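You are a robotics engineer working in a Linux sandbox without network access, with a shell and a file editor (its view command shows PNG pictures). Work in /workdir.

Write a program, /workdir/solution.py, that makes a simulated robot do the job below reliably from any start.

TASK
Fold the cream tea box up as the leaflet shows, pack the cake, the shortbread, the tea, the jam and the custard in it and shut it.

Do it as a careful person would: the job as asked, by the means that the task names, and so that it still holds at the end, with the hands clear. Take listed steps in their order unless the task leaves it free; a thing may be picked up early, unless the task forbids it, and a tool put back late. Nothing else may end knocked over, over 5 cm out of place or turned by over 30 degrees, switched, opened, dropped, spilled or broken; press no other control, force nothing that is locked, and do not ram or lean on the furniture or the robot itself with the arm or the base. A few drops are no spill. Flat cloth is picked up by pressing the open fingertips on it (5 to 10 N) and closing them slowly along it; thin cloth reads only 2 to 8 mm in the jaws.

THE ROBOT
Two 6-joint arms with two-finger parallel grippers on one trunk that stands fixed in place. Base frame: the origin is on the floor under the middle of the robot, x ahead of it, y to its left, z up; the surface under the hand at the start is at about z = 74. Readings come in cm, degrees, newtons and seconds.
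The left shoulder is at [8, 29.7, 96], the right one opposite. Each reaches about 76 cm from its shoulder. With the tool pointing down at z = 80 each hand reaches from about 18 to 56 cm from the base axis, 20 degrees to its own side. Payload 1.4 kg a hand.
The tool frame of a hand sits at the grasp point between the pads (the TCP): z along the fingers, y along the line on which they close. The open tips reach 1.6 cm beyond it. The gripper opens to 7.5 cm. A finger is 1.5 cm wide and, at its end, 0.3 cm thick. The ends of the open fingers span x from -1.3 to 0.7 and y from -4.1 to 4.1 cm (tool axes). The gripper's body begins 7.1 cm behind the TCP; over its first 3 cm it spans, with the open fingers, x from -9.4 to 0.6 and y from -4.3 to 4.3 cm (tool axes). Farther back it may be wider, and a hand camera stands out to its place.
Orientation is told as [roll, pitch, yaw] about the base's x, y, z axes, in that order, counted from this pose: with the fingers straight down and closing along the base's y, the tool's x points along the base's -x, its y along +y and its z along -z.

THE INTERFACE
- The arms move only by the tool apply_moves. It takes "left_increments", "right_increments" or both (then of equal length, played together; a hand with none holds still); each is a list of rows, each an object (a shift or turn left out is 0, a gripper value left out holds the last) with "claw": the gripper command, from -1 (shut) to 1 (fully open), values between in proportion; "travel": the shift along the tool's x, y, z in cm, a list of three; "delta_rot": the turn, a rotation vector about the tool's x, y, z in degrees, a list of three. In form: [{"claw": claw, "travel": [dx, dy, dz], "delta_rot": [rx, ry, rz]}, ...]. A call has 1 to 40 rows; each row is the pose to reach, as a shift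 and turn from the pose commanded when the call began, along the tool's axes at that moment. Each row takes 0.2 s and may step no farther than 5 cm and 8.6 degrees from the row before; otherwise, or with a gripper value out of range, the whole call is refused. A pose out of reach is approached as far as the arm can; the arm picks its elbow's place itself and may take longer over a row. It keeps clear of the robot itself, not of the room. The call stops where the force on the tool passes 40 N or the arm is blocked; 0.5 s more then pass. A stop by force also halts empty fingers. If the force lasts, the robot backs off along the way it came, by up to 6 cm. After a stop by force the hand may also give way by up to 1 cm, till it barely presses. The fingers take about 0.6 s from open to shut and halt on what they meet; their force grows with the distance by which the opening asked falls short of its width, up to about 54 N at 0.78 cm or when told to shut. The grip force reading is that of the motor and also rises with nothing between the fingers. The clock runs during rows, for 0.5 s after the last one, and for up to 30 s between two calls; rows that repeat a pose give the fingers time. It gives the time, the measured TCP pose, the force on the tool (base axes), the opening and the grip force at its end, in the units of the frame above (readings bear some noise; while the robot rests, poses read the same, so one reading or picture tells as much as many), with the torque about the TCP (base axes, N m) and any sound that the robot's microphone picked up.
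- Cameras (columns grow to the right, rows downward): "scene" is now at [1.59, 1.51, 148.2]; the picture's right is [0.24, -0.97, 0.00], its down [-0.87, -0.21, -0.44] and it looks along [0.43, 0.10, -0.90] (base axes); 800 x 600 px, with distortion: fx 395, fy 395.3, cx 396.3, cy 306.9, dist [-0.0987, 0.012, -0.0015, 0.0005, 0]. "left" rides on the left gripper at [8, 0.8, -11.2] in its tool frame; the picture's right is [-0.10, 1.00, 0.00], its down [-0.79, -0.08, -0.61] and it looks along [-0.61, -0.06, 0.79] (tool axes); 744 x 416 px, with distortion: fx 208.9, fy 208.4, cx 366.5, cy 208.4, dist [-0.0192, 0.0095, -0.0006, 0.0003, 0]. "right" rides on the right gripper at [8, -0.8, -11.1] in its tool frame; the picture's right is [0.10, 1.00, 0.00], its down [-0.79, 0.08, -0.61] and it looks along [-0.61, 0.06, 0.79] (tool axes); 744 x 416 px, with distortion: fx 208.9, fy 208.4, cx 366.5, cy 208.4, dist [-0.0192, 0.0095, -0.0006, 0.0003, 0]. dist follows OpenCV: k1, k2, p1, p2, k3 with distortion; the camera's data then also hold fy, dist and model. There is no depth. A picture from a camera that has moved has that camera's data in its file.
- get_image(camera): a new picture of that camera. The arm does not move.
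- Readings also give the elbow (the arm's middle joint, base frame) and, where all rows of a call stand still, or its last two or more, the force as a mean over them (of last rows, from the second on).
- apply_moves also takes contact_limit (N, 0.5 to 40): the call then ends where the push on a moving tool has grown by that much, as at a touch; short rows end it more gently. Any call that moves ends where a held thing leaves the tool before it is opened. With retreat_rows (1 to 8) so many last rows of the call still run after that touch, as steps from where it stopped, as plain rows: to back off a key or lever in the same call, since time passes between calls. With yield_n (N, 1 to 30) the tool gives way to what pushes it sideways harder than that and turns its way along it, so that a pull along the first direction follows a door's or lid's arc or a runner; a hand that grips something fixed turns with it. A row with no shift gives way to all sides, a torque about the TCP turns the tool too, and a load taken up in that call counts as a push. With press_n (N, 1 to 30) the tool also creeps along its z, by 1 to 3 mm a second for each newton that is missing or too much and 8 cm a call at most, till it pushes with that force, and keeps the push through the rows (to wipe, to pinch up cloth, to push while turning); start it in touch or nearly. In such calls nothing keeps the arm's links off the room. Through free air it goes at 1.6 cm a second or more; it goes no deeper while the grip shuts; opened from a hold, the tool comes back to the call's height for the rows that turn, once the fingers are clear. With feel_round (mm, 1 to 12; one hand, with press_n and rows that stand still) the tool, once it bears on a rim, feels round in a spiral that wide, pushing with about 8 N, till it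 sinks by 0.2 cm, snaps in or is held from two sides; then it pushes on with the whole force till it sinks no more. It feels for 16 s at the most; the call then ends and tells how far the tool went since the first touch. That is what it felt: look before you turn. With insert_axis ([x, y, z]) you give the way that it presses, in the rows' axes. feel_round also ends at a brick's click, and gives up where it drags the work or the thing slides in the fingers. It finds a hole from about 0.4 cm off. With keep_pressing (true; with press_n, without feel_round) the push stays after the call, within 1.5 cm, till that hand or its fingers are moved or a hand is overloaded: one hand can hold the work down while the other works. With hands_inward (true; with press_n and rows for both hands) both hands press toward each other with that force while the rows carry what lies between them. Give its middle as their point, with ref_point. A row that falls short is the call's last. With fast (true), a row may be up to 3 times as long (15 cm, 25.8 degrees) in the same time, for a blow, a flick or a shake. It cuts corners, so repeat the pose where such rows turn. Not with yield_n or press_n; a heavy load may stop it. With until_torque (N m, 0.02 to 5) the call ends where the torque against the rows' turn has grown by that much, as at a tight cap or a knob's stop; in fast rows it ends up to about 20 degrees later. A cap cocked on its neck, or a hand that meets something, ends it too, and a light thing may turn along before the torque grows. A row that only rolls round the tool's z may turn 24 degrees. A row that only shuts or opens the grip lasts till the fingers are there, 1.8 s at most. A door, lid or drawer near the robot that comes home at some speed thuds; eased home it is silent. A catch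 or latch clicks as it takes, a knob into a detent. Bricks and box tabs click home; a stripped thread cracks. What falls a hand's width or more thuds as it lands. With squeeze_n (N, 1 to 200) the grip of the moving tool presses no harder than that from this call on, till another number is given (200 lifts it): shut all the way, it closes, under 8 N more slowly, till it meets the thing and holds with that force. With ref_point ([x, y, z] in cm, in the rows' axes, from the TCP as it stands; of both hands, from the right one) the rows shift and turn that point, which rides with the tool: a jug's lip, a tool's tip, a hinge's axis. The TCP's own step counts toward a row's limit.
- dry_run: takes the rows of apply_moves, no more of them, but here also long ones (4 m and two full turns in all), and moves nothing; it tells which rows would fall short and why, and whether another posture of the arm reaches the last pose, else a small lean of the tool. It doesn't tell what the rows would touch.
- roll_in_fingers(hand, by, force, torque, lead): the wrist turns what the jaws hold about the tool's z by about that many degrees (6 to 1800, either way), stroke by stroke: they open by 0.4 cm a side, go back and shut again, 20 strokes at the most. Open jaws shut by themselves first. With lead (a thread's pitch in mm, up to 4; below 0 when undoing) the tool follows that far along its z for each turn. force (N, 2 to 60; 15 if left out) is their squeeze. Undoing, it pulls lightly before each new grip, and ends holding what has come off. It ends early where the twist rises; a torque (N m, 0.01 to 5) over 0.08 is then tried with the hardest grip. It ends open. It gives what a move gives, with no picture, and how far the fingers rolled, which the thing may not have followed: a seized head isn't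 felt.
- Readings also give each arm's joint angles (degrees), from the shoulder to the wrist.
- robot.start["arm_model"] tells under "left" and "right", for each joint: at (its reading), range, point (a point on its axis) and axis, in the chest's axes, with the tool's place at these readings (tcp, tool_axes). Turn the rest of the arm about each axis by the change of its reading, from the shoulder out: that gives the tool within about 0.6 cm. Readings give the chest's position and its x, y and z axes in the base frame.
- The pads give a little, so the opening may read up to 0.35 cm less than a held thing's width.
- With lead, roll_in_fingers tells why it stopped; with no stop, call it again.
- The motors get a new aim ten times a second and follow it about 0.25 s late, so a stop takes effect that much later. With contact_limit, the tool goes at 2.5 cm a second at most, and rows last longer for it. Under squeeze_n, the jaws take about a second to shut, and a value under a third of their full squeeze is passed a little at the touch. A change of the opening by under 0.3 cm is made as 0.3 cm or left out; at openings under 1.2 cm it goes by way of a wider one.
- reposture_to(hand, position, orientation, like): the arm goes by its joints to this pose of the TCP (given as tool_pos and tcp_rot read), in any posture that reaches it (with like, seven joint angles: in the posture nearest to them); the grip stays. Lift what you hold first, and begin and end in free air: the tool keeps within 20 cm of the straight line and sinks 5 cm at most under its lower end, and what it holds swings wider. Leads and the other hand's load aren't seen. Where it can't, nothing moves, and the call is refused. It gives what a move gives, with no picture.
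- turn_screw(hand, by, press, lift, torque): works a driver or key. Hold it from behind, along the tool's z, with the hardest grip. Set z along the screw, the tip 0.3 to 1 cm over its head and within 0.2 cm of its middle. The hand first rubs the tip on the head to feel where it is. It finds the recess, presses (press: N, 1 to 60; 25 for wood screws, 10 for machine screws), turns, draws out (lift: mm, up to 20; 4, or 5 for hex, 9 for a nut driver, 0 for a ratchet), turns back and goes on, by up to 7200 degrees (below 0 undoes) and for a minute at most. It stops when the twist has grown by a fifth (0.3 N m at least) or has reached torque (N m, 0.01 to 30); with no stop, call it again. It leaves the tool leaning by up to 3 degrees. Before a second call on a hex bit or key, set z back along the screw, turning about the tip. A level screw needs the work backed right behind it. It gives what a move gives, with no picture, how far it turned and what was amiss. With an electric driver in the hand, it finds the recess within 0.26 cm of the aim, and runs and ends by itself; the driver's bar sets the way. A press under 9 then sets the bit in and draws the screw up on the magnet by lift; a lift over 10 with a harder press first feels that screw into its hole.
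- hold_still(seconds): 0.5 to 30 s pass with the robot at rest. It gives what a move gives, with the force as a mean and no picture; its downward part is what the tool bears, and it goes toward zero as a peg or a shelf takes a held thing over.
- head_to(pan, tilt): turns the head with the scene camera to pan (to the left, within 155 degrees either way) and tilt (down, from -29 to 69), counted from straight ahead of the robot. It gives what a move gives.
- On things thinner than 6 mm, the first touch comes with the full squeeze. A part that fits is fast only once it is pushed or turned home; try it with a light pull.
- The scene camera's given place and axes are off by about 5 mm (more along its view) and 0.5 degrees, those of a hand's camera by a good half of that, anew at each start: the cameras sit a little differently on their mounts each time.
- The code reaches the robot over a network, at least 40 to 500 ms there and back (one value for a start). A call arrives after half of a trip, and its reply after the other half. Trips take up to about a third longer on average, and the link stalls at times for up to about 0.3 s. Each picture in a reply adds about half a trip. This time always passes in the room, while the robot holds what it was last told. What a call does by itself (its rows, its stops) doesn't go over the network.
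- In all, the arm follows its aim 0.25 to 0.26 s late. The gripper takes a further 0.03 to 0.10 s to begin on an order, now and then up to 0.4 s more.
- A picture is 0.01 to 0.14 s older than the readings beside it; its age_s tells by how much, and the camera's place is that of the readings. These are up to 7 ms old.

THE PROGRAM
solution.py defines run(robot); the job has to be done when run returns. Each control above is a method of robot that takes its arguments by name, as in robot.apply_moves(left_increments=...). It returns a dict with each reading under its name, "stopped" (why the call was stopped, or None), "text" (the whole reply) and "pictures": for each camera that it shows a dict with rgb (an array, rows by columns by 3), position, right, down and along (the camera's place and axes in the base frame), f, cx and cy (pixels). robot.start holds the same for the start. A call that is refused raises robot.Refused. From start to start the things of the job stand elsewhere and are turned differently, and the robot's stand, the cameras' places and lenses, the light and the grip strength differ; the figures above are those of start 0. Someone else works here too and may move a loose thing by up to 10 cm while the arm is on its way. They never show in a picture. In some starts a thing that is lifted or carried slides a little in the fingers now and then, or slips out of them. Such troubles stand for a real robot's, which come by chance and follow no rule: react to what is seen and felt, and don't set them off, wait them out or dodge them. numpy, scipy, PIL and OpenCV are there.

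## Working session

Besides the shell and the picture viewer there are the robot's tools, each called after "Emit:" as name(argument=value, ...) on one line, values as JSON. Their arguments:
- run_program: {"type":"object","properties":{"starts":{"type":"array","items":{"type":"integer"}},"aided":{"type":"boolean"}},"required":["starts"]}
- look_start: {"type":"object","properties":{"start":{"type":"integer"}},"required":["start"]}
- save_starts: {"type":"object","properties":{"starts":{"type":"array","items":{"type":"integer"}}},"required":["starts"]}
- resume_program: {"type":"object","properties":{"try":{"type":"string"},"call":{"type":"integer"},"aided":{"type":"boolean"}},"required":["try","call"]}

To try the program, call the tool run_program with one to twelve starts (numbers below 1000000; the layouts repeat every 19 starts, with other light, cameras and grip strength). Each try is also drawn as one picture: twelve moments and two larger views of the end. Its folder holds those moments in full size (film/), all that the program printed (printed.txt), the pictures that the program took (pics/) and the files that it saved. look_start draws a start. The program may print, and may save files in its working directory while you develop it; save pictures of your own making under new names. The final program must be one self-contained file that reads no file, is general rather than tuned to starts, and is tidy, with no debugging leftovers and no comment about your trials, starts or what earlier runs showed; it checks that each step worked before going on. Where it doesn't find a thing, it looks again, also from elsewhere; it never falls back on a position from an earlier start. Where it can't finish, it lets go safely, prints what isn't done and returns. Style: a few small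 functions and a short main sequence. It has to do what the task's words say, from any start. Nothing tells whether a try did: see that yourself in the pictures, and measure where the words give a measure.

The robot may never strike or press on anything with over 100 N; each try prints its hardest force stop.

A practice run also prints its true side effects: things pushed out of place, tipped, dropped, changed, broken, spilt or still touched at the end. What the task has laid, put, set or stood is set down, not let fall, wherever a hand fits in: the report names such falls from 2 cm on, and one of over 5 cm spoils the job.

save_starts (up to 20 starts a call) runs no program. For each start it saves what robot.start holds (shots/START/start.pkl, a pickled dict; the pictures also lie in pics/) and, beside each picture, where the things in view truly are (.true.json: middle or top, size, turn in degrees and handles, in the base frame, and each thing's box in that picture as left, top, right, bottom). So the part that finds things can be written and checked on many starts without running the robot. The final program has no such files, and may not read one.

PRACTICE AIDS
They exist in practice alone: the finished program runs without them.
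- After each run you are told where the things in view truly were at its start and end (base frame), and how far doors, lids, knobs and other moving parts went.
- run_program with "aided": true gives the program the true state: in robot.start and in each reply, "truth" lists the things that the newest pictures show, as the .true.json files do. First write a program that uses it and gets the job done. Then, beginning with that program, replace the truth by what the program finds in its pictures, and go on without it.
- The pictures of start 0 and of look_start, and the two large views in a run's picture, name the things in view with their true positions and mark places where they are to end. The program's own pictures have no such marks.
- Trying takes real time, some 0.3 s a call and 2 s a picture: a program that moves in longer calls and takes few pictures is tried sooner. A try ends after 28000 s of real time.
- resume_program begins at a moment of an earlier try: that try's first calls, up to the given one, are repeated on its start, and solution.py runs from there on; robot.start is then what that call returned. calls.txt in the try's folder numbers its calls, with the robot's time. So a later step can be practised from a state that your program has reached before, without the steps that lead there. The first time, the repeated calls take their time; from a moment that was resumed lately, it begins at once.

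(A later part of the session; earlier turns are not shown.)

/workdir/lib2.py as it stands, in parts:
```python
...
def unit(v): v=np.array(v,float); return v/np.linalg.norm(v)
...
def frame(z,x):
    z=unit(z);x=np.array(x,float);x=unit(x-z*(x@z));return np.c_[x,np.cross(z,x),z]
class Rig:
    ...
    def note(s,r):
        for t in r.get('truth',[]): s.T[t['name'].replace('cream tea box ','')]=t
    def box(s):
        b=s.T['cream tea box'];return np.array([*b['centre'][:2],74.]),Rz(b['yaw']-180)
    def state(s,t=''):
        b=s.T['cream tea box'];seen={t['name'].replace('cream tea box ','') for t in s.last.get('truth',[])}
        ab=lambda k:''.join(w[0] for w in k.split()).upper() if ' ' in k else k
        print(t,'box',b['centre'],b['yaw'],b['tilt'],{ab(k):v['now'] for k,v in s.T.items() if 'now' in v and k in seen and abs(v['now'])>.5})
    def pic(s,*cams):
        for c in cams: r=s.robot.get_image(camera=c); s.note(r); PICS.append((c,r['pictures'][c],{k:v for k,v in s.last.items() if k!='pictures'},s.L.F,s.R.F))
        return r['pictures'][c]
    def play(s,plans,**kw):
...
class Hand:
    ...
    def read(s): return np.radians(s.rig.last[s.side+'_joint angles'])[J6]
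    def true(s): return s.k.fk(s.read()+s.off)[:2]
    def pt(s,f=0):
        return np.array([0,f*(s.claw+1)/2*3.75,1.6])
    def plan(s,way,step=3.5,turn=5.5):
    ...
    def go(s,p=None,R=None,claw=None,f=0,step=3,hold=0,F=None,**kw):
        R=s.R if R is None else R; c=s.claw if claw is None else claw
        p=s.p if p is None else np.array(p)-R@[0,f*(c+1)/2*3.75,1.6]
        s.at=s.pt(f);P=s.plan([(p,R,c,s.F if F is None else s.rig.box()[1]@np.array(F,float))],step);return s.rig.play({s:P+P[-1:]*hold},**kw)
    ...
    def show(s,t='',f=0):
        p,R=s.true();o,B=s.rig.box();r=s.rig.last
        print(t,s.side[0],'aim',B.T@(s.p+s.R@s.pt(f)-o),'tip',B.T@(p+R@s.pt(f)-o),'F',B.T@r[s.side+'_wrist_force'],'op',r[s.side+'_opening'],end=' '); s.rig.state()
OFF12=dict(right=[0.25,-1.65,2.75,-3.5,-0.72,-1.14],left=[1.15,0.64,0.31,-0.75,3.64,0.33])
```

Emit:
run_program(starts=[12], aided=true)

```text
start 12: the program ran to its end; ended at 39 s after 26 calls; force stops 0; side effects: none; picture: runs/009_start12/film.png
truly, at the start (base frame, cm): cream tea box middle [35.7, -11.5, 74.1], turned -174.0 degrees; cake middle [28.0, 19.8, 75.2], turned 87.0 degrees; cream tea box inside top [35.8, -11.6, 74.3], turned -174.0 degrees; shortbread middle [48.1, 17.0, 75.0], turned 75.0 degrees; tea middle [39.1, 18.6, 74.9], turned -14.0 degrees; jam middle [27.2, 11.1, 75.0], turned -2.0 degrees; custard middle [57.2, 1.7, 75.2], turned -178.0 degrees; cream tea box right lid wing middle [26.8, -34.0, 74.1], turned to 0.0 degrees (shut 90.0, open 0.0); cream tea box inner wall middle [34.0, 5.2, 74.1], turned to -0.0 degrees (shut 90.0, open 0.0); cream tea box lid flap middle [38.9, -42.3, 74.1], turned to 0.0 degrees (shut 90.0, open 0.0); cream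 tea box lid middle [37.9, -32.5, 74.1], turned to 0.0 degrees (shut 90.0, open 0.0); cream tea box wall top middle [34.3, 2.3, 74.1], turned to -0.0 degrees (shut 90.0, open 0.0); cream tea box front wall middle [34.6, -0.7, 74.1], turned to -0.0 degrees (shut 90.0, open 0.0); cream tea box right back ear middle [24.6, -23.4, 74.1], turned to 0.0 degrees (shut 90.0, open 0.0); cream tea box left front ear middle [46.9, 0.5, 74.1], turned to -0.0 degrees (shut 90.0, open 0.0); cream tea box back wall middle [36.9, -22.2, 74.1], turned to -0.0 degrees (shut 90.0, open 0.0)
truly, at the end (base frame, cm): cream tea box middle [35.7, -11.5, 74.1], turned -174.0 degrees; cake middle [28.0, 19.8, 75.2], turned 87.0 degrees; cream tea box inside top [35.8, -11.6, 74.3], turned -174.0 degrees; shortbread middle [48.1, 17.0, 75.0], turned 75.0 degrees; tea middle [39.1, 18.6, 74.9], turned -14.0 degrees; jam middle [27.2, 11.1, 75.0], turned -2.0 degrees; custard middle [57.2, 1.7, 75.2], turned -178.0 degrees; cream tea box right side middle [23.5, -12.7, 74.1], turned to 0.0 degrees (shut 90.0, open 0.0); cream tea box right front ear middle [22.4, -2.0, 74.1], turned to -0.0 degrees (shut 90.0, open 0.0); cream tea box right back ear middle [24.6, -23.4, 74.1], turned to 0.0 degrees (shut 90.0, open 0.0); cream tea box front wall middle [34.6, -0.7, 74.1], turned to -0.0 degrees (shut 90.0, open 0.0); cream tea box back wall middle [36.9, -22.2, 74.1], turned to -0.0 degrees (shut 90.0, open 0.0); cream tea box wall top middle [34.3, 2.3, 74.1], turned to -0.0 degrees (shut 90.0, open 0.0); cream tea box inner wall middle [34.0, 5.2, 74.1], turned to -0.0 degrees (shut 90.0, open 0.0); cream tea box right lid wing middle [26.8, -34.0, 74.1], turned to 0.0 degrees (shut 90.0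, open 0.0); cream tea box left side middle [48.0, -10.2, 74.1], turned to 0.0 degrees (shut 90.0, open 0.0)
truly, parts that move: cream tea box right lid wing turns from 90 (shut) to 0 (open) degrees: 0 at the start, 0 to 0 on the way, 0 at the end; cream tea box inner wall turns from 90 (shut) to 0 (open) degrees: -0 at the start, -0 to -0 on the way, -0 at the end; cream tea box lid flap turns from 90 (shut) to 0 (open) degrees: 0 at the start, 0 to 0 on the way, 0 at the end; cream tea box lid turns from 90 (shut) to 0 (open) degrees: 0 at the start, 0 to 0 on the way, 0 at the end; cream tea box wall top turns from 90 (shut) to 0 (open) degrees: -0 at the start, -0 to -0 on the way, -0 at the end; cream tea box front wall turns from 90 (shut) to 0 (open) degrees: -0 at the start, -0 to -0 on the way, -0 at the end; cream tea box right back ear turns from 90 (shut) to 0 (open) degrees: 0 at the start, 0 to 0 on the way, 0 at the end; cream tea box left front ear turns from 90 (shut) to 0 (open) degrees: -0 at the start, -0 to -0 on the way, -0 at the end
inner finger -1
   !! ["right hand out of reach, approached as far as the arm can: row 2 (row 2: the arm would meet the robot's body; short by 1.6 cm and 0.0 degrees)"]
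above r aim [-8.3 -0.   1.5] tip [-8.85 -0.47  5.59] F [0.25 0.48 1.5 ] op 7.51  box [35.7, -11.5, 74.1] -174.0 0 {}
   !! ["right hand out of reach, approached as far as the arm can: row 1 (row 1: the arm would meet the robot's body; short by 0.4 cm and 0.0 degrees)"]
   !! ["right hand out of reach, approached as far as the arm can: row 2 (row 2: the arm would meet the robot's body; short by 0.4 cm and 1.0 degrees)"]
down r aim [-8.3 -0.   0.3] tip [-8.63 -0.23  5.58] F [ 0.47 -0.35  1.6 ] op 7.51  box [35.7, -11.5, 74.1] -174.0 0 {}
down r aim [-15.79  -0.    -0.  ] tip [-16.13  -0.27   5.34] F [ 0.47 -0.35  1.6 ] op 7.51  box [35.7, -11.5, 74.1] -174.0 0 {}
shut r aim [-8.3 -0.   0.3] tip [-8.65 -0.24  5.56] F [1.08 0.69 1.  ] op 0.0  box [35.7, -11.5, 74.1] -174.0 0 {}
43.7
roll -2 r aim [-8.3 -0.   0.3] tip [-8.49  0.1   5.6 ] F [-2.46 -2.36  0.8 ] op 0.0  box [35.7, -11.5, 74.1] -174.0 0 {}
43.9
roll -6 r aim [-8.3 -0.   0.3] tip [-8.53  0.26  5.6 ] F [-3.77 -2.42  0.1 ] op 0.0  box [35.7, -11.5, 74.1] -174.0 0 {}
43.6
roll -10 r aim [-8.3 -0.   0.3] tip [-8.31  0.39  5.64] F [-2.81 -1.82  1.9 ] op 0.0  box [35.7, -11.5, 74.1] -174.0 0 {}
43.9
roll -15 r aim [-8.3 -0.   0.3] tip [-7.43  0.73  5.56] F [-2.82 -2.92  1.  ] op 0.0  box [35.7, -11.5, 74.1] -174.0 0 {}
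43.7
roll -20 r aim [-8.3 -0.   0.3] tip [-7.35  0.84  5.51] F [-4.32 -1.86  0.1 ] op 0.0  box [35.7, -11.5, 74.1] -174.0 0 {}
43.5
open r aim [-8.3 -0.   0.3] tip [-7.2   0.99  5.51] F [-2.3  -1.77 -0.4 ] op 7.51  box [35.7, -11.5, 74.1] -174.0 0 {}
up r aim [-8.3 -0.  10. ] tip [-7.17  1.   17.08] F [ 0.03  0.3  -2.6 ] op 7.51  box [35.7, -11.5, 74.1] -174.0 0 {}
later box [35.7, -11.5, 74.1] -174.0 0 {}
```

```bash
cd /workdir; cat kin.py lib2.py > solution.py; cat >> solution.py <<'E'
def run(robot):
    g=Rig(robot,OFF12);L,R=g.L,g.R
    o,B=g.box();W=lambda *p:o+B@np.array(p,float)
    L.go((25,40,100))
    def Q(t): t=np.radians(t);return B@frame([0,np.sin(t),-np.cos(t)],[-1,0,0])
    f=1 if (B.T@Q(0))[1,1]>0 else -1
    print('inner finger',f)
    Y=-26.7
    R.go(W(0,Y,10),Q(2.3),1,f=f);R.go(W(0,Y,1.5),f=f,hold=2);R.show('above',f);g.pic('right','scene')
    R.go(W(0,Y,.3),f=f,step=.5,hold=1);R.at=R.pt(0)
    P=R.plan([(R.p,R.R,1,(0,0,-16))]);g.play({R:P+P[-1:]*2});R.show('down',f);R.show('down',-f);g.pic('right')
    R.over=-1
    g.play({R:P[-1:]*5},squeeze_n=8);R.show('shut',f);print(g.last['right_gripper_force']);g.pic('right')
    for t in (-2,-6,-10,-15,-20):
        R.go(W(0,Y,.3),Q(t),f=f,step=.5);R.show(f'roll {t}',f);print(g.last['right_gripper_force']);g.pic('right')
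    g.pic('scene')
    R.over=None
    R.go(hold=3);R.show('open',f);R.go(W(0,Y,10),f=f,F=(0,0,0));R.show('up',f);g.pic('right','scene')
    g.last=robot.hold_still(seconds=10);g.note(g.last);g.state('later')
E
```

```text
(no output)
```

Emit:
run_program(starts=[12], aided=true)

```text
start 12: the program ran to its end; ended at 42 s after 26 calls; force stops 0; side effects: none; picture: runs/010_start12/film.png
truly, at the start (base frame, cm): cream tea box middle [35.7, -11.5, 74.1], turned -174.0 degrees; cake middle [28.0, 19.8, 75.2], turned 87.0 degrees; cream tea box inside top [35.8, -11.6, 74.3], turned -174.0 degrees; shortbread middle [48.1, 17.0, 75.0], turned 75.0 degrees; tea middle [39.1, 18.6, 74.9], turned -14.0 degrees; jam middle [27.2, 11.1, 75.0], turned -2.0 degrees; custard middle [57.2, 1.7, 75.2], turned -178.0 degrees; cream tea box right lid wing middle [26.8, -34.0, 74.1], turned to 0.0 degrees (shut 90.0, open 0.0); cream tea box inner wall middle [34.0, 5.2, 74.1], turned to -0.0 degrees (shut 90.0, open 0.0); cream tea box lid flap middle [38.9, -42.3, 74.1], turned to 0.0 degrees (shut 90.0, open 0.0); cream tea box lid middle [37.9, -32.5, 74.1], turned to 0.0 degrees (shut 90.0, open 0.0); cream tea box wall top middle [34.3, 2.3, 74.1], turned to -0.0 degrees (shut 90.0, open 0.0); cream tea box front wall middle [34.6, -0.7, 74.1], turned to -0.0 degrees (shut 90.0, open 0.0); cream tea box right back ear middle [24.6, -23.4, 74.1], turned to 0.0 degrees (shut 90.0, open 0.0); cream tea box left front ear middle [46.9, 0.5, 74.1], turned to -0.0 degrees (shut 90.0, open 0.0); cream tea box back wall middle [36.9, -22.2, 74.1], turned to -0.0 degrees (shut 90.0, open 0.0)
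truly, at the end (base frame, cm): cream tea box middle [35.7, -12.2, 74.2], turned -175.0 degrees; cake middle [28.0, 19.8, 75.2], turned 87.0 degrees; cream tea box inside top [35.7, -12.4, 74.3], turned -175.0 degrees; shortbread middle [48.1, 17.0, 75.0], turned 75.0 degrees; tea middle [39.1, 18.6, 74.9], turned -14.0 degrees; jam middle [27.2, 11.1, 75.0], turned -2.0 degrees; custard middle [57.2, 1.7, 75.2], turned -178.0 degrees; cream tea box lid flap middle [38.6, -43.0, 74.3], turned to 3.4 degrees (shut 90.0, open 0.0); cream tea box lid middle [37.7, -33.2, 74.1], turned to 0.0 degrees (shut 90.0, open 0.0); cream tea box right lid wing middle [26.5, -34.6, 74.2], turned to 0.0 degrees (shut 90.0, open 0.0); cream tea box left lid wing middle [48.9, -32.5, 74.2], turned to 0.0 degrees (shut 90.0, open 0.0); cream tea box back wall middle [36.7, -23.0, 74.1], turned to -0.0 degrees (shut 90.0, open 0.0); cream tea box right back ear middle [24.5, -24.1, 74.2], turned to 0.0 degrees (shut 90.0, open 0.0); cream tea box left back ear middle [49.0, -21.7, 74.2], turned to 0.0 degrees (shut 90.0, open 0.0); leaflet middle [69.0, -25.7, 87.3], turned -96.0 degrees; cream tea box right side middle [23.4, -13.4, 74.2], turned to 0.0 degrees (shut 90.0, open 0.0)
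truly, parts that move: cream tea box right lid wing turns from 90 (shut) to 0 (open) degrees: 0 at the start, 0 to 0 on the way, 0 at the end; cream tea box inner wall turns from 90 (shut) to 0 (open) degrees: -0 at the start, -0 to -0 on the way, -0 at the end; cream tea box lid flap turns from 90 (shut) to 0 (open) degrees: 0 at the start, 0 to 15.4 on the way, 3.4 at the end; cream tea box lid turns from 90 (shut) to 0 (open) degrees: 0 at the start, 0 to 0 on the way, 0 at the end; cream tea box wall top turns from 90 (shut) to 0 (open) degrees: -0 at the start, -0 to -0 on the way, -0 at the end; cream tea box front wall turns from 90 (shut) to 0 (open) degrees: -0 at the start, -0 to -0 on the way, -0 at the end; cream tea box right back ear turns from 90 (shut) to 0 (open) degrees: 0 at the start, 0 to 0 on the way, 0 at the end; cream tea box left front ear turns from 90 (shut) to 0 (open) degrees: -0 at the start, -0 to -0 on the way, -0 at the end
inner finger 1
above r aim [ -0.  -26.7   1.5] tip [ -0.2  -26.48   1.38] F [ 0.19 -0.12  1.7 ] op 7.51  box [35.7, -11.5, 74.1] -174.0 0 {}
down r aim [ -0.  -26.7   0.3] tip [ -0.11 -26.51   0.17] F [-0.44  0.55 16.4 ] op 7.48  box [35.7, -11.5, 74.2] -174.0 0 {}
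down r aim [ -0.   -34.19  -0.  ] tip [ -0.16 -34.01  -0.11] F [-0.44  0.55 16.4 ] op 7.48  box [35.7, -11.5, 74.2] -174.0 0 {}
shut r aim [ -0.05 -26.19   0.3 ] tip [ -0.2  -25.96   0.17] F [-1.22  0.83 17.4 ] op 6.02  box [35.8, -12.0, 74.2] -174.0 0 {}
6.2
roll -2 r aim [ -0.05 -26.19   0.3 ] tip [ -0.21 -25.96   0.12] F [ 3.54 -1.68 13.  ] op 6.02  box [35.8, -12.0, 74.2] -174.0 0 {'LF': 4.8}
5.1
roll -6 r aim [ -0.05 -26.19   0.3 ] tip [ -0.25 -26.09   0.07] F [ 4.01 -2.03 12.4 ] op 5.75  box [35.8, -12.0, 74.2] -174.0 0 {'LF': 9.8}
8.5
roll -10 r aim [ -0.05 -26.19   0.3 ] tip [ -0.18 -26.13   0.07] F [ 4.42 -1.97 12.2 ] op 5.71  box [35.8, -12.0, 74.2] -174.0 0 {'LF': 15.3}
6.5
roll -15 r aim [ -0.04 -26.09   0.3 ] tip [ -0.23 -25.77  -0.14] F [ 0.87  0.61 10.  ] op 4.73  box [35.8, -12.1, 74.2] -174.0 0 {'LF': 3.4}
0.0
roll -20 r aim [  0.01 -25.7    0.3 ] tip [ -0.34 -24.87  -0.6 ] F [3.35 2.26 9.3 ] op 2.21  box [35.8, -12.5, 74.2] -174.0 0 {'LF': 3.4}
0.1
open r aim [  0.04 -25.4    0.3 ] tip [ -0.2  -27.01   0.21] F [ 1.25 -4.35 12.1 ] op 7.45  box [35.8, -12.8, 74.2] -174.0 0 {'LF': 3.4}
up r aim [  0.53 -26.    10.  ] tip [  0.48 -26.03   9.74] F [-0.56  0.45 -2.2 ] op 7.51  box [35.7, -12.2, 74.2] -175.0 0 {'LF': 3.4}
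later box [35.7, -12.2, 74.2] -175.0 0 {'LF': 3.4}
```

```bash
cd /workdir; cat > lib3.py <<'E'
def seg(h,pts,hold=0,**kw):
    """pts: (point,R,local point on tool,claw opening cm,F base)"""
    rows=[]
    for p,R,loc,w,F in pts:
        h.at=np.array(loc,float);r=h.plan([(np.array(p)-R@h.at,R,h.claw,F)],3.5,7)
        rows+=[(a,b,float(np.clip(w/3.75-1,-1,1))) for a,b,c in r]
    h.claw=rows[-1][2]
    return h.rig.play({h:rows+rows[-1:]*hold},**kw)
class Pinch:
    def __init__(s,h,crease,out,L,side,d=None,press=22,sq=14):
        s.h=h;s.c=np.array(crease,float);s.u=unit(out);s.L=L;s.side=side;s.press=press;s.sq=sq
        s.d=min(2.,7.5-L-.8) if d is None else d
        s.f=1 if s.Q(0)[:,1]@s.u<0 else -1
        s.I=s.c-s.d*s.u+[0,0,.15]
    def Q(s,rho): r=np.radians(rho);return frame(s.u*np.sin(r)-[0,0,np.cos(r)],s.side)
    def pt(s,rho,w,F=0,dz=0,cw=None,du=0): return (s.I+[0,0,dz]+du*s.u,s.Q(rho),[0,s.f*w/2,1.6],w if cw is None else cw,(0,0,-F))
    def show(s,t):
        h=s.h;p,R=h.true();r=h.rig.last;w=r[h.side+'_opening']
        a=[p+R@[0,k*s.f*w/2,1.6]-s.c+[0,0,.15] for k in(1,-1)]
        print(t,'in',np.array([a[0]@s.u,a[0][2]]),'out',np.array([a[1]@s.u,a[1][2]]),'F',np.array(r[h.side+'_wrist_force']),'w',w,r[h.side+'_gripper_force'],end=' ');h.rig.state()
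    def land(s):
        seg(s.h,[s.pt(-2.3,7.5,dz=8)]);seg(s.h,[s.pt(-2.3,7.5,dz=1.2)],2)
        seg(s.h,[s.pt(-2.3,7.5,dz=.6),s.pt(-2.3,7.5)]+[(s.pt(-2.3,7.5,s.press)[0]+s.u*3.75,s.Q(-2.3),[0,0,1.6],7.5,(0,0,-s.press))],1);s.show('down')
        w=s.d+s.L
        seg(s.h,[(s.I+s.u*w/2,s.Q(-2.3),[0,0,1.6],w-.6,(0,0,-s.press))],3,squeeze_n=s.sq);s.show('shut')
    def arc(s,t0,t1):
        P=[]
        for t in np.radians(np.arange(t0,t1+.1,5)):
            e=np.array([s.d+s.L*np.cos(t),s.L*np.sin(t)-.3]);w=np.hypot(*e)
            P.append(s.pt(np.degrees(np.arctan2(e[1],e[0])),w,s.press,cw=w-.7))
        seg(s.h,P);s.show(f'arc {t1}');s.rho=np.degrees(np.arctan2(e[1],e[0]));s.w=w
E
cat kin.py lib2.py lib3.py > solution.py; cat >> solution.py <<'E'
def run(robot):
    g=Rig(robot,OFF12);L,R=g.L,g.R
    o,B=g.box();W=lambda *p:o+B@np.array(p,float)
    L.go((25,40,100))
    P=Pinch(R,W(0,-28.76,.15),-B[:,1],4.49,-B[:,0]);P.land();g.pic('right')
    P.arc(5,30);P.arc(35,50);P.arc(55,70);g.pic('right','scene')
    seg(R,[P.pt(P.rho,6.5,10)],2);P.show('open')
    seg(R,[P.pt(0,6.5,10)],2);P.show('upright');g.pic('right')
    g.last=robot.hold_still(seconds=5);g.note(g.last);g.state('later')
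    seg(R,[P.pt(0,6.5,0,dz=.5),P.pt(0,6.5,0,dz=.5,du=1.3),P.pt(0,6.5,10,du=1.3)],1);P.show('near')
    for w in (4,3,2,1,.3):
        seg(R,[P.pt(0,w,10,du=1.3+(.5 if w<1 else 0))],2);P.show(f'close {w}')
    g.pic('right')
    seg(R,[P.pt(0,5,3,du=1.3)],2);P.show('open')
    for rho in (15,30,45):
        seg(R,[P.pt(0,.3,3,du=1.8,cw=0)],3);seg(R,[P.pt(rho,.3,3,du=1.8,cw=0)],3);P.show(f'over {rho}')
        seg(R,[P.pt(rho/2,5,3,du=0)],3);P.show('open')
        g.last=robot.hold_still(seconds=5);g.note(g.last);g.state('later')
    seg(R,[P.pt(0,6,0,dz=8,du=-1)],3);g.pic('right','scene')
    g.last=robot.hold_still(seconds=30);g.note(g.last);g.state('later')
E
```

```text
(no output)
```

Emit:
run_program(starts=[12], aided=true)

```text
start 12: the program ran to its end; ended at 109 s after 39 calls; force stops 0; side effects: none; picture: runs/011_start12/film.png
truly, at the start (base frame, cm): cream tea box middle [35.7, -11.5, 74.1], turned -174.0 degrees; cake middle [28.0, 19.8, 75.2], turned 87.0 degrees; cream tea box inside top [35.8, -11.6, 74.3], turned -174.0 degrees; shortbread middle [48.1, 17.0, 75.0], turned 75.0 degrees; tea middle [39.1, 18.6, 74.9], turned -14.0 degrees; jam middle [27.2, 11.1, 75.0], turned -2.0 degrees; custard middle [57.2, 1.7, 75.2], turned -178.0 degrees; cream tea box right lid wing middle [26.8, -34.0, 74.1], turned to 0.0 degrees (shut 90.0, open 0.0); cream tea box inner wall middle [34.0, 5.2, 74.1], turned to -0.0 degrees (shut 90.0, open 0.0); cream tea box lid flap middle [38.9, -42.3, 74.1], turned to 0.0 degrees (shut 90.0, open 0.0); cream tea box lid middle [37.9, -32.5, 74.1], turned to 0.0 degrees (shut 90.0, open 0.0); cream tea box wall top middle [34.3, 2.3, 74.1], turned to -0.0 degrees (shut 90.0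, open 0.0); cream tea box front wall middle [34.6, -0.7, 74.1], turned to -0.0 degrees (shut 90.0, open 0.0); cream tea box right back ear middle [24.6, -23.4, 74.1], turned to 0.0 degrees (shut 90.0, open 0.0); cream tea box left front ear middle [46.9, 0.5, 74.1], turned to -0.0 degrees (shut 90.0, open 0.0); cream tea box back wall middle [36.9, -22.2, 74.1], turned to -0.0 degrees (shut 90.0, open 0.0)
truly, at the end (base frame, cm): cream tea box middle [34.6, -9.9, 74.2], turned -171.0 degrees; cake middle [28.0, 19.8, 75.2], turned 87.0 degrees; cream tea box inside top [34.6, -10.1, 74.3], turned -171.0 degrees; shortbread middle [48.1, 17.0, 75.0], turned 75.0 degrees; tea middle [39.1, 18.6, 74.9], turned -14.0 degrees; jam middle [27.2, 11.1, 75.0], turned -2.0 degrees; custard middle [57.2, 1.7, 75.2], turned -178.0 degrees; cream tea box lid flap middle [39.2, -40.3, 75.0], turned to 23.1 degrees (shut 90.0, open 0.0); cream tea box lid middle [37.8, -30.8, 74.1], turned to 0.0 degrees (shut 90.0, open 0.0); cream tea box right lid wing middle [26.7, -32.8, 74.2], turned to 0.0 degrees (shut 90.0, open 0.0); cream tea box left lid wing middle [48.9, -29.4, 74.2], turned to 0.0 degrees (shut 90.0, open 0.0); cream tea box back wall middle [36.2, -20.6, 74.2], turned to -0.0 degrees (shut 90.0, open 0.0); cream tea box right back ear middle [24.0, -22.4, 74.2], turned to 0.0 degrees (shut 90.0, open 0.0); cream tea box left back ear middle [48.4, -18.7, 74.2], turned to 0.0 degrees (shut 90.0, open 0.0); leaflet middle [69.0, -25.7, 87.3], turned -96.0 degrees; cream tea box right side middle [22.4, -11.7, 74.2], turned to 0.0 degrees (shut 90.0, open 0.0)
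truly, parts that move: cream tea box right lid wing turns from 90 (shut) to 0 (open) degrees: 0 at the start, 0 to 0 on the way, 0 at the end; cream tea box inner wall turns from 90 (shut) to 0 (open) degrees: -0 at the start, -0 to -0 on the way, -0 at the end; cream tea box lid flap turns from 90 (shut) to 0 (open) degrees: 0 at the start, 0 to 57.7 on the way, 23.1 at the end; cream tea box lid turns from 90 (shut) to 0 (open) degrees: 0 at the start, -0.2 to 0 on the way, 0 at the end; cream tea box wall top turns from 90 (shut) to 0 (open) degrees: -0 at the start, -0 to -0 on the way, -0 at the end; cream tea box front wall turns from 90 (shut) to 0 (open) degrees: -0 at the start, -0 to -0 on the way, -0 at the end; cream tea box right back ear turns from 90 (shut) to 0 (open) degrees: 0 at the start, 0 to 0 on the way, 0 at the end; cream tea box left front ear turns from 90 (shut) to 0 (open) degrees: -0 at the start, -0 to -0 on the way, -0 at the end
  box [35.7, -11.5, 74.2] -174.0 0 {}
shut in [-1.83  0.17] out [ 4.46 -0.1 ] F [ 2.  -3.2 17.1] w 6.29 5.2  box [35.8, -11.9, 74.2] -174.0 0 {}
arc 30 in [-1.48  0.15] out [3.85 1.99] F [ 2.4 -0.8 17.9] w 5.64 7.5  box [35.8, -12.0, 74.2] -174.0 0 {'LF': 29.0}
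arc 50 in [-1.13  0.23] out [3.08 3.15] F [ 1.8 -0.5 20.4] w 5.13 0.8  box [35.8, -12.0, 74.2] -174.0 0 {'LF': 47.0}
arc 70 in [-1.09  0.36] out [1.91 4.02] F [-1.1 -2.4 16.5] w 4.73 0.0  box [35.8, -12.0, 74.2] -174.0 0 {'LF': 19.0}
open in [-0.97  0.4 ] out [3.09 5.46] F [6.  0.6 3.1] w 6.49 0.0  box [35.8, -12.0, 74.2] -174.0 0 {'LF': 19.0}
upright in [-1.26  0.18] out [5.23 0.35] F [-4.3 -0.4  9. ] w 6.49 0.1  box [35.8, -11.9, 74.2] -174.0 0 {'LF': 19.0}
later box [35.8, -11.9, 74.2] -174.0 0 {'LF': 19.0}
near in [-0.87  0.15] out [5.66 0.1 ] F [-3.1  0.8 10.5] w 6.53 0.1  box [35.8, -11.8, 74.2] -174.0 0 {'LF': 19.0}
close 4 in [-0.96  0.18] out [4.11 0.18] F [ 4.1 -3.3  8.7] w 5.07 6.4  box [35.8, -11.9, 74.2] -174.0 0 {'LF': 19.1}
close 3 in [-0.43  0.24] out [3.61 0.31] F [ 3.  -4.5  7.8] w 4.05 10.6  box [35.8, -11.5, 74.2] -174.0 0 {'LF': 21.4}
close 2 in [-0.44  0.21] out [3.61 0.34] F [ 3.3 -4.5  7.8] w 4.05 9.6  box [35.8, -11.5, 74.2] -174.0 0 {'LF': 21.9}
close 1 in [-0.97  0.23] out [3.04 0.37] F [ 3.2 -5.2  8.3] w 4.01 9.4  box [35.6, -11.0, 74.2] -174.0 0 {'LF': 22.2}
close 0.3 in [-0.99  0.24] out [3.02 0.38] F [-1.5 -1.9  7.7] w 4.01 9.3  box [35.6, -11.0, 74.2] -174.0 0 {'LF': 22.3}
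open in [-1.21  0.25] out [3.82 0.16] F [-5.   1.4  2.8] w 5.03 0.8  box [35.6, -11.0, 74.2] -174.0 0 {'LF': 20.2}
over 15 in [-1.34  0.84] out [1.68 1.67] F [2.1 0.5 7.2] w 3.13 9.5  box [35.4, -9.9, 74.2] -173.0 0 {'LF': 42.6}
open in [-2.05  0.23] out [2.94 0.9 ] F [-3.7  0.   3. ] w 5.03 0.0  box [35.4, -9.9, 74.2] -173.0 0 {'LF': 19.5}
later box [35.4, -9.9, 74.2] -173.0 0 {'LF': 19.5}
over 30 in [-1.23  1.07] out [1.37 2.67] F [-1.   2.3 14.9] w 3.06 10.2  box [35.3, -9.8, 74.2] -173.0 0 {'LF': 53.6}
open in [-2.07  0.3 ] out [2.73 1.56] F [-1.8  0.6 -1.2] w 4.96 0.1  box [35.3, -9.8, 74.2] -173.0 0 {'LF': 23.5}
later box [35.3, -9.8, 74.2] -173.0 0 {'LF': 23.5}
over 45 in [-0.76  1.58] out [1.07 3.63] F [-5.3  2.4 14.5] w 2.75 13.3  box [34.6, -10.1, 74.2] -171.0 0 {'LF': 57.7}
open in [-1.53  0.36] out [2.99 2.33] F [-0.2 -0.3  1.1] w 4.93 0.0  box [34.6, -10.2, 74.2] -171.0 0 {'LF': 23.1}
later box [34.6, -10.0, 74.1] -171.0 0 {'LF': 23.1}
later box [34.6, -9.9, 74.2] -171.0 0 {'LF': 23.1}
```

```bash
cd /workdir; python3 - <<'E'
s=open('lib3.py').read()
s=s.replace("cw=w-.7","cw=0").replace("w-.6,(0,0","0,(0,0")
s+='''    def face(s,th,w,r=1.0,F=0,cw=None):
        t=np.radians(th);up=s.u*np.cos(t)+[0,0,np.sin(t)]
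        return (s.c+r*up,s.Q(th-90),[0,0,1.6],w if cw is None else cw,(0,0,-F))
    def now(s,name): return s.h.rig.T[name]
'''
open('lib3.py','w').write(s)
E
cat kin.py lib2.py lib3.py > solution.py; cat >> solution.py <<'E'
def run(robot):
    g=Rig(robot,OFF12);L,R=g.L,g.R
    o,B=g.box();W=lambda *p:o+B@np.array(p,float)
    L.go((25,40,100))
    P=Pinch(R,W(0,-28.76,.15),-B[:,1],4.49,-B[:,0],sq=12,press=25);P.land();g.pic('right')
    P.arc(5,40);P.arc(45,60);P.arc(65,75);g.pic('right','scene')
    seg(R,[P.pt(P.rho,6.5,10)],2);P.show('open')
    seg(R,[P.pt(0,6.5,0,dz=2,du=-1)],2);P.show('upright');g.pic('right')
    P.c=np.array(g.T['lid flap']['pivot']);P.c[2]=74.15
    a=max(g.T['lid flap']['now'],45)
    seg(R,[P.face(a,4,6)],2);seg(R,[P.face(a,4,3),P.face(a,3.,2.2)],2);P.show('round')
    seg(R,[P.face(a,0,2.2)],5,squeeze_n=25);P.show('pinch');g.pic('right')
    for th in (80,95,110,125,140,150):
        seg(R,[P.face(t,0,2.2,2) for t in np.linspace(a,th,8)],2);P.show(f'fold {th}')
        if th==125: g.pic('right','scene')
        a=th-35
        seg(R,[P.face(t,0,2.2,2) for t in np.linspace(th,a,6)]+[P.face(a,3,2.2)],3);P.show('open')
        g.last=robot.hold_still(seconds=3);g.note(g.last);g.state('later')
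        seg(R,[P.face(a,0,2.2)],5)
    seg(R,[P.face(a,4,2.2)],3);seg(R,[P.face(a,4,9)],3);g.pic('right','scene');g.state('free')
    for i in range(3): g.last=robot.hold_still(seconds=30);g.note(g.last);g.state('later')
E
```

```text
(no output)
```

Emit:
run_program(starts=[12], aided=true)

```text
start 12: the program crashed; ended at 50 s after 24 calls; force stops 0; side effects: teabox flap is still touched; picture: runs/012_start12/film.png
truly, at the start (base frame, cm): cream tea box middle [35.7, -11.5, 74.1], turned -174.0 degrees; cake middle [28.0, 19.8, 75.2], turned 87.0 degrees; cream tea box inside top [35.8, -11.6, 74.3], turned -174.0 degrees; shortbread middle [48.1, 17.0, 75.0], turned 75.0 degrees; tea middle [39.1, 18.6, 74.9], turned -14.0 degrees; jam middle [27.2, 11.1, 75.0], turned -2.0 degrees; custard middle [57.2, 1.7, 75.2], turned -178.0 degrees; cream tea box right lid wing middle [26.8, -34.0, 74.1], turned to 0.0 degrees (shut 90.0, open 0.0); cream tea box inner wall middle [34.0, 5.2, 74.1], turned to -0.0 degrees (shut 90.0, open 0.0); cream tea box lid flap middle [38.9, -42.3, 74.1], turned to 0.0 degrees (shut 90.0, open 0.0); cream tea box lid middle [37.9, -32.5, 74.1], turned to 0.0 degrees (shut 90.0, open 0.0); cream tea box wall top middle [34.3, 2.3, 74.1], turned to -0.0 degrees (shut 90.0, open 0.0); cream tea box front wall middle [34.6, -0.7, 74.1], turned to -0.0 degrees (shut 90.0, open 0.0); cream tea box right back ear middle [24.6, -23.4, 74.1], turned to 0.0 degrees (shut 90.0, open 0.0); cream tea box left front ear middle [46.9, 0.5, 74.1], turned to -0.0 degrees (shut 90.0, open 0.0); cream tea box back wall middle [36.9, -22.2, 74.1], turned to -0.0 degrees (shut 90.0, open 0.0)
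truly, at the end (base frame, cm): cream tea box middle [35.9, -9.1, 74.2], turned -175.0 degrees; cake middle [28.0, 19.8, 75.2], turned 87.0 degrees; cream tea box inside top [35.9, -9.2, 74.3], turned -175.0 degrees; shortbread middle [48.1, 17.0, 75.0], turned 75.0 degrees; tea middle [39.1, 18.6, 74.9], turned -14.0 degrees; jam middle [27.2, 11.5, 75.0], turned -3.0 degrees; custard middle [57.2, 1.7, 75.2], turned -178.0 degrees; cream tea box lid flap middle [38.4, -37.8, 76.4], turned to 88.9 degrees (shut 90.0, open 0.0); cream tea box lid middle [37.7, -30.1, 74.1], turned to -0.0 degrees (shut 90.0, open 0.0); cream tea box right lid wing middle [26.5, -31.4, 74.2], turned to 0.1 degrees (shut 90.0, open 0.0); cream tea box left lid wing middle [48.9, -29.5, 74.2], turned to 0.1 degrees (shut 90.0, open 0.0); cream tea box back wall middle [36.8, -19.9, 74.2], turned to -0.0 degrees (shut 90.0, open 0.0); cream tea box right back ear middle [24.6, -20.9, 74.2], turned to 0.0 degrees (shut 90.0, open 0.0); cream tea box left back ear middle [49.1, -18.7, 74.2], turned to 0.0 degrees (shut 90.0, open 0.0); cream tea box right side middle [23.6, -10.1, 74.2], turned to 0.0 degrees (shut 90.0, open 0.0); cream tea box left side middle [48.1, -8.0, 74.2], turned to 0.0 degrees (shut 90.0, open 0.0)
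truly, parts that move: cream tea box right lid wing turns from 90 (shut) to 0 (open) degrees: 0 at the start, 0 to 0.1 on the way, 0.1 at the end; cream tea box inner wall turns from 90 (shut) to 0 (open) degrees: -0 at the start, -0 to -0 on the way, -0 at the end; cream tea box lid flap turns from 90 (shut) to 0 (open) degrees: 0 at the start, 0 to 88.9 on the way, 88.9 at the end; cream tea box lid turns from 90 (shut) to 0 (open) degrees: 0 at the start, 0 to 0.2 on the way, -0 at the end; cream tea box wall top turns from 90 (shut) to 0 (open) degrees: -0 at the start, -0 to -0 on the way, -0 at the end; cream tea box front wall turns from 90 (shut) to 0 (open) degrees: -0 at the start, -0 to -0 on the way, -0 at the end; cream tea box right back ear turns from 90 (shut) to 0 (open) degrees: 0 at the start, 0 to 0 on the way, 0 at the end; cream tea box left front ear turns from 90 (shut) to 0 (open) degrees: -0 at the start, -0 to -0 on the way, -0 at the end
 [ 1.3 -0.2 20.6] w 7.48 0.0  box [35.7, -11.5, 74.2] -174.0 0 {}
shut in [-1.84  0.11] out [ 4.48 -0.15] F [ 1.4 -3.1 19.9] w 6.32 6.1  box [35.8, -11.9, 74.2] -174.0 0 {}
arc 40 in [-0.69  0.21] out [3.39 2.39] F [-0.4 -0.8 17.6] w 4.62 5.6  box [35.8, -11.7, 74.2] -174.0 0 {'LF': 33.2}
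arc 60 in [-0.29  0.32] out [0.88 1.36] F [ 2.1 -0.9 16.3] w 1.56 0.1  box [35.8, -11.7, 74.2] -174.0 0 {'LF': 14.9}
arc 75 in [-0.24  0.37] out [-0.24  0.37] F [-0.1 -4.1 11.7] w 0.0 5.3  box [35.8, -11.8, 74.2] -174.0 0 {'LF': 14.9}
open in [-0.72  0.51] out [2.9  5.86] F [ 3.5 -0.6  3.1] w 6.46 0.1  box [35.6, -11.3, 74.2] -174.0 0 {'LF': 14.9}
upright in [-2.79  2.49] out [3.74 2.51] F [-3.8  0.9  1.1] w 6.53 0.1  box [35.5, -10.4, 74.2] -174.0 0 {'LF': 14.9}
   UNREACHABLE right [ 38.96 -44.34  79.52] 0.3836777193665516 [-33.8   69.6   52.46  91.5   57.68 -48.28]
round in [0.42 2.62] out [2.51 0.52] F [ 2.3 -2.1 -1. ] w 2.96 0.1  box [35.5, -10.1, 74.2] -174.0 0 {'LF': 15.0}
pinch in [0.67 2.51] out [0.84 2.34] F [-1.   0.5  0.2] w 0.24 22.8  box [35.7, -9.4, 74.2] -174.0 0 {'LF': 41.3}
fold 80 in [-1.03  3.  ] out [-0.8   2.95] F [ 3.7 -1.4  4.7] w 0.24 23.3  box [35.5, -9.0, 74.2] -174.0 0 {'LF': 74.4}
open in [0.71 3.  ] out [2.87 0.87] F [-5.8  4.3  2.1] w 3.03 0.0  box [36.4, -9.5, 74.2] -175.0 0 {'LF': 36.8}
later box [36.4, -9.5, 74.2] -175.0 0 {'LF': 36.8}
fold 95 in [-1.61  3.29] out [-1.37  3.29] F [3.4 0.8 7.8] w 0.24 24.3  box [35.9, -9.1, 74.2] -175.0 0 {'LF': 88.9}
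Traceback (most recent call last):
  File "solution.py", line 157, in run
    seg(R,[P.face(t,0,2.2,2) for t in np.linspace(th,a,6)]+[P.face(a,3,2.2)],3);P.show('open')
    ~~~^^^^^^^^^^^^^^^^^^^^^^^^^^^^^^^^^^^^^^^^^^^^^^^^^^^^^^^^^^^^^^^^^^^^^^^^
  File "solution.py", line 113, in seg
    return h.rig.play({h:rows+rows[-1:]*hold},**kw)
           ~~~~~~~~~~^^^^^^^^^^^^^^^^^^^^^^^^^^^^^^
  File "solution.py", line 57, in play
    r=s.robot.apply_moves(**{h.side+'_increments':h.enc(p[i:i+40]) for h,p in plans.items()},**kw); s.n+=1
Refused: row 2 steps farther than a row can; nothing moved
```

```bash
cd /workdir; cat $(ls -d runs/* | tail -1)/printed.txt
```

```text
down in [-2.21  0.15] out [ 5.27 -0.13] F [ 1.3 -0.2 20.6] w 7.48 0.0  box [35.7, -11.5, 74.2] -174.0 0 {}
shut in [-1.84  0.11] out [ 4.48 -0.15] F [ 1.4 -3.1 19.9] w 6.32 6.1  box [35.8, -11.9, 74.2] -174.0 0 {}
arc 40 in [-0.69  0.21] out [3.39 2.39] F [-0.4 -0.8 17.6] w 4.62 5.6  box [35.8, -11.7, 74.2] -174.0 0 {'LF': 33.2}
arc 60 in [-0.29  0.32] out [0.88 1.36] F [ 2.1 -0.9 16.3] w 1.56 0.1  box [35.8, -11.7, 74.2] -174.0 0 {'LF': 14.9}
arc 75 in [-0.24  0.37] out [-0.24  0.37] F [-0.1 -4.1 11.7] w 0.0 5.3  box [35.8, -11.8, 74.2] -174.0 0 {'LF': 14.9}
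open in [-0.72  0.51] out [2.9  5.86] F [ 3.5 -0.6  3.1] w 6.46 0.1  box [35.6, -11.3, 74.2] -174.0 0 {'LF': 14.9}
upright in [-2.79  2.49] out [3.74 2.51] F [-3.8  0.9  1.1] w 6.53 0.1  box [35.5, -10.4, 74.2] -174.0 0 {'LF': 14.9}
   UNREACHABLE right [ 38.96 -44.34  79.52] 0.3836777193665516 [-33.8   69.6   52.46  91.5   57.68 -48.28]
round in [0.42 2.62] out [2.51 0.52] F [ 2.3 -2.1 -1. ] w 2.96 0.1  box [35.5, -10.1, 74.2] -174.0 0 {'LF': 15.0}
pinch in [0.67 2.51] out [0.84 2.34] F [-1.   0.5  0.2] w 0.24 22.8  box [35.7, -9.4, 74.2] -174.0 0 {'LF': 41.3}
fold 80 in [-1.03  3.  ] out [-0.8   2.95] F [ 3.7 -1.4  4.7] w 0.24 23.3  box [35.5, -9.0, 74.2] -174.0 0 {'LF': 74.4}
open in [0.71 3.  ] out [2.87 0.87] F [-5.8  4.3  2.1] w 3.03 0.0  box [36.4, -9.5, 74.2] -175.0 0 {'LF': 36.8}
later box [36.4, -9.5, 74.2] -175.0 0 {'LF': 36.8}
fold 95 in [-1.61  3.29] out [-1.37  3.29] F [3.4 0.8 7.8] w 0.24 24.3  box [35.9, -9.1, 74.2] -175.0 0 {'LF': 88.9}
Traceback (most recent call last):
  File "solution.py", line 157, in run
    seg(R,[P.face(t,0,2.2,2) for t in np.linspace(th,a,6)]+[P.face(a,3,2.2)],3);P.show('open')
    ~~~^^^^^^^^^^^^^^^^^^^^^^^^^^^^^^^^^^^^^^^^^^^^^^^^^^^^^^^^^^^^^^^^^^^^^^^^
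  File "solution.py", line 113, in seg
    return h.rig.play({h:rows+rows[-1:]*hold},**kw)
           ~~~~~~~~~~^^^^^^^^^^^^^^^^^^^^^^^^^^^^^^
  File "solution.py", line 57, in play
    r=s.robot.apply_moves(**{h.side+'_increments':h.enc(p[i:i+40]) for h,p in plans.items()},**kw); s.n+=1
Refused: row 2 steps farther than a row can; nothing moved
```

```bash
cd /workdir; sed -i 's/,3.5,7)/,3,4.5)/' lib3.py; cat kin.py lib2.py lib3.py > solution.py; cat >> solution.py <<'E'
def run(robot):
    g=Rig(robot,OFF12);L,R=g.L,g.R
    o,B=g.box();W=lambda *p:o+B@np.array(p,float)
    L.go((25,40,100))
    P=Pinch(R,W(0,-28.76,.15),-B[:,1],4.49,-B[:,0],sq=9,press=25);P.land();g.pic('right')
    P.arc(5,45)
    seg(R,[P.pt(P.rho,6.5,10)],2);P.show('open')
    seg(R,[P.pt(0,6.5,0,dz=2,du=-1)],2);P.show('upright');g.pic('right')
    P.c=np.array(g.T['lid flap']['pivot']);P.c[2]=74.15
    a=50
    seg(R,[P.face(a,4,6)],2);seg(R,[P.face(a,4,3),P.face(a,3.,2.2)],2);P.show('round')
    seg(R,[P.face(a,0,2.2)],5,squeeze_n=35);P.show('pinch');g.pic('right')
    for th in (70,90,110,125,140,150):
        seg(R,[P.face(t,0,2.2,2) for t in np.linspace(a,th,8)],2);P.show(f'fold {th}')
        if th==125: g.pic('right','scene')
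        a=max(50,th-45)
        seg(R,[P.face(t,0,2.2,2) for t in np.linspace(th,a,6)]+[P.face(a,4,2.2)],3);P.show('open')
        g.last=robot.hold_still(seconds=3);g.note(g.last);g.state('later')
        seg(R,[P.face(a,0,2.2)],5)
    seg(R,[P.face(a,4,2.2)],3);seg(R,[P.face(a,4,9)],3);g.pic('right','scene');g.state('free')
    for i in range(3): g.last=robot.hold_still(seconds=30);g.note(g.last);g.state('later')
E
```

```text
(no output)
```

Emit:
run_program(starts=[12], aided=true)

```text
start 12: the program ran to its end; ended at 216 s after 47 calls; force stops 0; side effects: none; picture: runs/013_start12/film.png
truly, at the start (base frame, cm): cream tea box middle [35.7, -11.5, 74.1], turned -174.0 degrees; cake middle [28.0, 19.8, 75.2], turned 87.0 degrees; cream tea box inside top [35.8, -11.6, 74.3], turned -174.0 degrees; shortbread middle [48.1, 17.0, 75.0], turned 75.0 degrees; tea middle [39.1, 18.6, 74.9], turned -14.0 degrees; jam middle [27.2, 11.1, 75.0], turned -2.0 degrees; custard middle [57.2, 1.7, 75.2], turned -178.0 degrees; cream tea box right lid wing middle [26.8, -34.0, 74.1], turned to 0.0 degrees (shut 90.0, open 0.0); cream tea box inner wall middle [34.0, 5.2, 74.1], turned to -0.0 degrees (shut 90.0, open 0.0); cream tea box lid flap middle [38.9, -42.3, 74.1], turned to 0.0 degrees (shut 90.0, open 0.0); cream tea box lid middle [37.9, -32.5, 74.1], turned to 0.0 degrees (shut 90.0, open 0.0); cream tea box wall top middle [34.3, 2.3, 74.1], turned to -0.0 degrees (shut 90.0, open 0.0); cream tea box front wall middle [34.6, -0.7, 74.1], turned to -0.0 degrees (shut 90.0, open 0.0); cream tea box right back ear middle [24.6, -23.4, 74.1], turned to 0.0 degrees (shut 90.0, open 0.0); cream tea box left front ear middle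 [46.9, 0.5, 74.1], turned to -0.0 degrees (shut 90.0, open 0.0); cream tea box back wall middle [36.9, -22.2, 74.1], turned to -0.0 degrees (shut 90.0, open 0.0)
truly, at the end (base frame, cm): cream tea box middle [35.8, -11.9, 74.2], turned -174.0 degrees; cake middle [28.0, 19.8, 75.2], turned 87.0 degrees; cream tea box inside top [35.8, -12.1, 74.3], turned -174.0 degrees; shortbread middle [48.1, 17.0, 75.0], turned 75.0 degrees; tea middle [39.1, 18.6, 74.9], turned -14.0 degrees; jam middle [27.2, 11.1, 75.0], turned -2.0 degrees; custard middle [57.2, 1.7, 75.2], turned -178.0 degrees; cream tea box lid middle [37.8, -32.9, 74.1], turned to 0.0 degrees (shut 90.0, open 0.0); cream tea box lid flap middle [38.8, -42.7, 74.2], turned to 0.0 degrees (shut 90.0, open 0.0); cream tea box left lid wing middle [49.1, -32.2, 74.2], turned to 0.0 degrees (shut 90.0, open 0.0); cream tea box right lid wing middle [26.7, -34.4, 74.2], turned to 0.0 degrees (shut 90.0, open 0.0); cream tea box back wall middle [36.8, -22.7, 74.2], turned to -0.0 degrees (shut 90.0, open 0.0); cream tea box left back ear middle [49.1, -21.4, 74.2], turned to 0.0 degrees (shut 90.0, open 0.0); cream tea box right back ear middle [24.6, -23.8, 74.2], turned to -0.0 degrees (shut 90.0, open 0.0); cream tea box left side middle [48.0, -10.7, 74.2], turned to 0.0 degrees (shut 90.0, open 0.0); cream tea box right side middle [23.5, -13.1, 74.2], turned to 0.0 degrees (shut 90.0, open 0.0)
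truly, parts that move: cream tea box right lid wing turns from 90 (shut) to 0 (open) degrees: 0 at the start, 0 to 0 on the way, 0 at the end; cream tea box inner wall turns from 90 (shut) to 0 (open) degrees: -0 at the start, -0 to -0 on the way, -0 at the end; cream tea box lid flap turns from 90 (shut) to 0 (open) degrees: 0 at the start, 0 to 0.1 on the way, 0 at the end; cream tea box lid turns from 90 (shut) to 0 (open) degrees: 0 at the start, 0 to 0 on the way, 0 at the end; cream tea box wall top turns from 90 (shut) to 0 (open) degrees: -0 at the start, -0 to -0 on the way, -0 at the end; cream tea box front wall turns from 90 (shut) to 0 (open) degrees: -0 at the start, -0 to -0 on the way, -0 at the end; cream tea box right back ear turns from 90 (shut) to 0 (open) degrees: 0 at the start, 0 to 0 on the way, -0 at the end; cream tea box left front ear turns from 90 (shut) to 0 (open) degrees: -0 at the start, -0 to -0 on the way, -0 at the end
 w 7.48 0.0  box [35.7, -11.5, 74.2] -174.0 0 {}
shut in [-1.94  0.11] out [ 4.71 -0.16] F [ 2.7 -3.4 20.1] w 6.66 6.4  box [35.8, -11.7, 74.2] -174.0 0 {}
arc 45 in [-1.4   0.22] out [1.13 1.61] F [ 0.5  3.8 21.3] w 2.89 0.0  box [35.8, -11.9, 74.2] -174.0 0 {}
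open in [-1.35  0.32] out [4.16 3.74] F [1.6 2.3 8.6] w 6.49 0.0  box [35.8, -11.9, 74.2] -174.0 0 {}
upright in [-3.04  2.44] out [3.49 2.42] F [-4.   1.7  1.2] w 6.53 0.1  box [35.8, -11.7, 74.2] -174.0 0 {}
   UNREACHABLE right [ 39.21 -45.16  79.97] 0.0005356656747181887 [-33.44  66.19  55.2   88.95  60.85 -45.64]
round in [-0.11  2.79] out [2.28 0.73] F [ 3.2 -4.  -1.9] w 3.16 0.2  box [35.8, -11.7, 74.2] -174.0 0 {}
pinch in [1.15 1.58] out [1.15 1.58] F [ 3.  -2.7 -1.6] w 0.0 0.0  box [35.8, -11.7, 74.2] -174.0 0 {}
fold 70 in [0.67 1.43] out [0.67 1.43] F [ 4.3 -3.  -1.9] w 0.0 0.1  box [35.8, -11.7, 74.2] -174.0 0 {}
open in [-0.02  3.27] out [3.06 0.7 ] F [-3.9  3.9  1.1] w 4.01 0.1  box [35.8, -11.8, 74.2] -174.0 0 {}
later box [35.8, -11.8, 74.2] -174.0 0 {}
fold 90 in [-0.18  1.65] out [-0.18  1.65] F [ 4.5 -2.6 -1. ] w 0.0 32.2  box [35.8, -11.8, 74.2] -174.0 0 {}
open in [-0.08  3.3 ] out [3.   0.73] F [-4.6  4.1  1.2] w 4.01 0.0  box [35.8, -11.9, 74.2] -174.0 0 {}
later box [35.8, -11.9, 74.2] -174.0 0 {}
fold 110 in [-1.04  1.41] out [-1.04  1.41] F [ 2.3 -0.5 -1.2] w 0.0 32.3  box [35.8, -11.9, 74.2] -174.0 0 {}
open in [-0.8   2.92] out [2.84 1.25] F [-4.6  2.1  0.9] w 4.01 0.1  box [35.8, -11.9, 74.2] -174.0 0 {}
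later box [35.8, -11.9, 74.2] -174.0 0 {}
fold 125 in [-1.58  1.39] out [-1.58  1.39] F [ 0.4 -0.1  2. ] w 0.0 32.1  box [35.8, -11.9, 74.2] -174.0 0 {}
open in [-1.5   2.64] out [2.45 1.94] F [-2.3  1.6  1.5] w 4.01 0.0  box [35.8, -11.9, 74.2] -174.0 0 {}
later box [35.8, -11.9, 74.2] -174.0 0 {}
fold 140 in [-1.99  1.04] out [-1.99  1.04] F [-2.2 -2.2  1.7] w 0.0 28.0  box [35.8, -11.9, 74.2] -174.0 0 {}
open in [-2.16  2.09] out [1.84 2.42] F [-2.   0.7  1. ] w 4.01 0.1  box [35.8, -11.9, 74.2] -174.0 0 {}
later box [35.8, -11.9, 74.2] -174.0 0 {}
fold 150 in [-2.18  0.75] out [-2.18  0.75] F [-3.1 -2.6  2.6] w 0.0 11.9  box [35.8, -11.9, 74.2] -174.0 0 {}
open in [-2.51  1.53] out [1.37 2.55] F [ 0.   0.8 -3.1] w 4.01 0.1  box [35.8, -11.9, 74.2] -174.0 0 {}
later box [35.8, -11.9, 74.2] -174.0 0 {}
free box [35.8, -11.9, 74.2] -174.0 0 {}
later box [35.8, -11.9, 74.2] -174.0 0 {}
later box [35.8, -11.9, 74.2] -174.0 0 {}
later box [35.8, -11.9, 74.2] -174.0 0 {}
```

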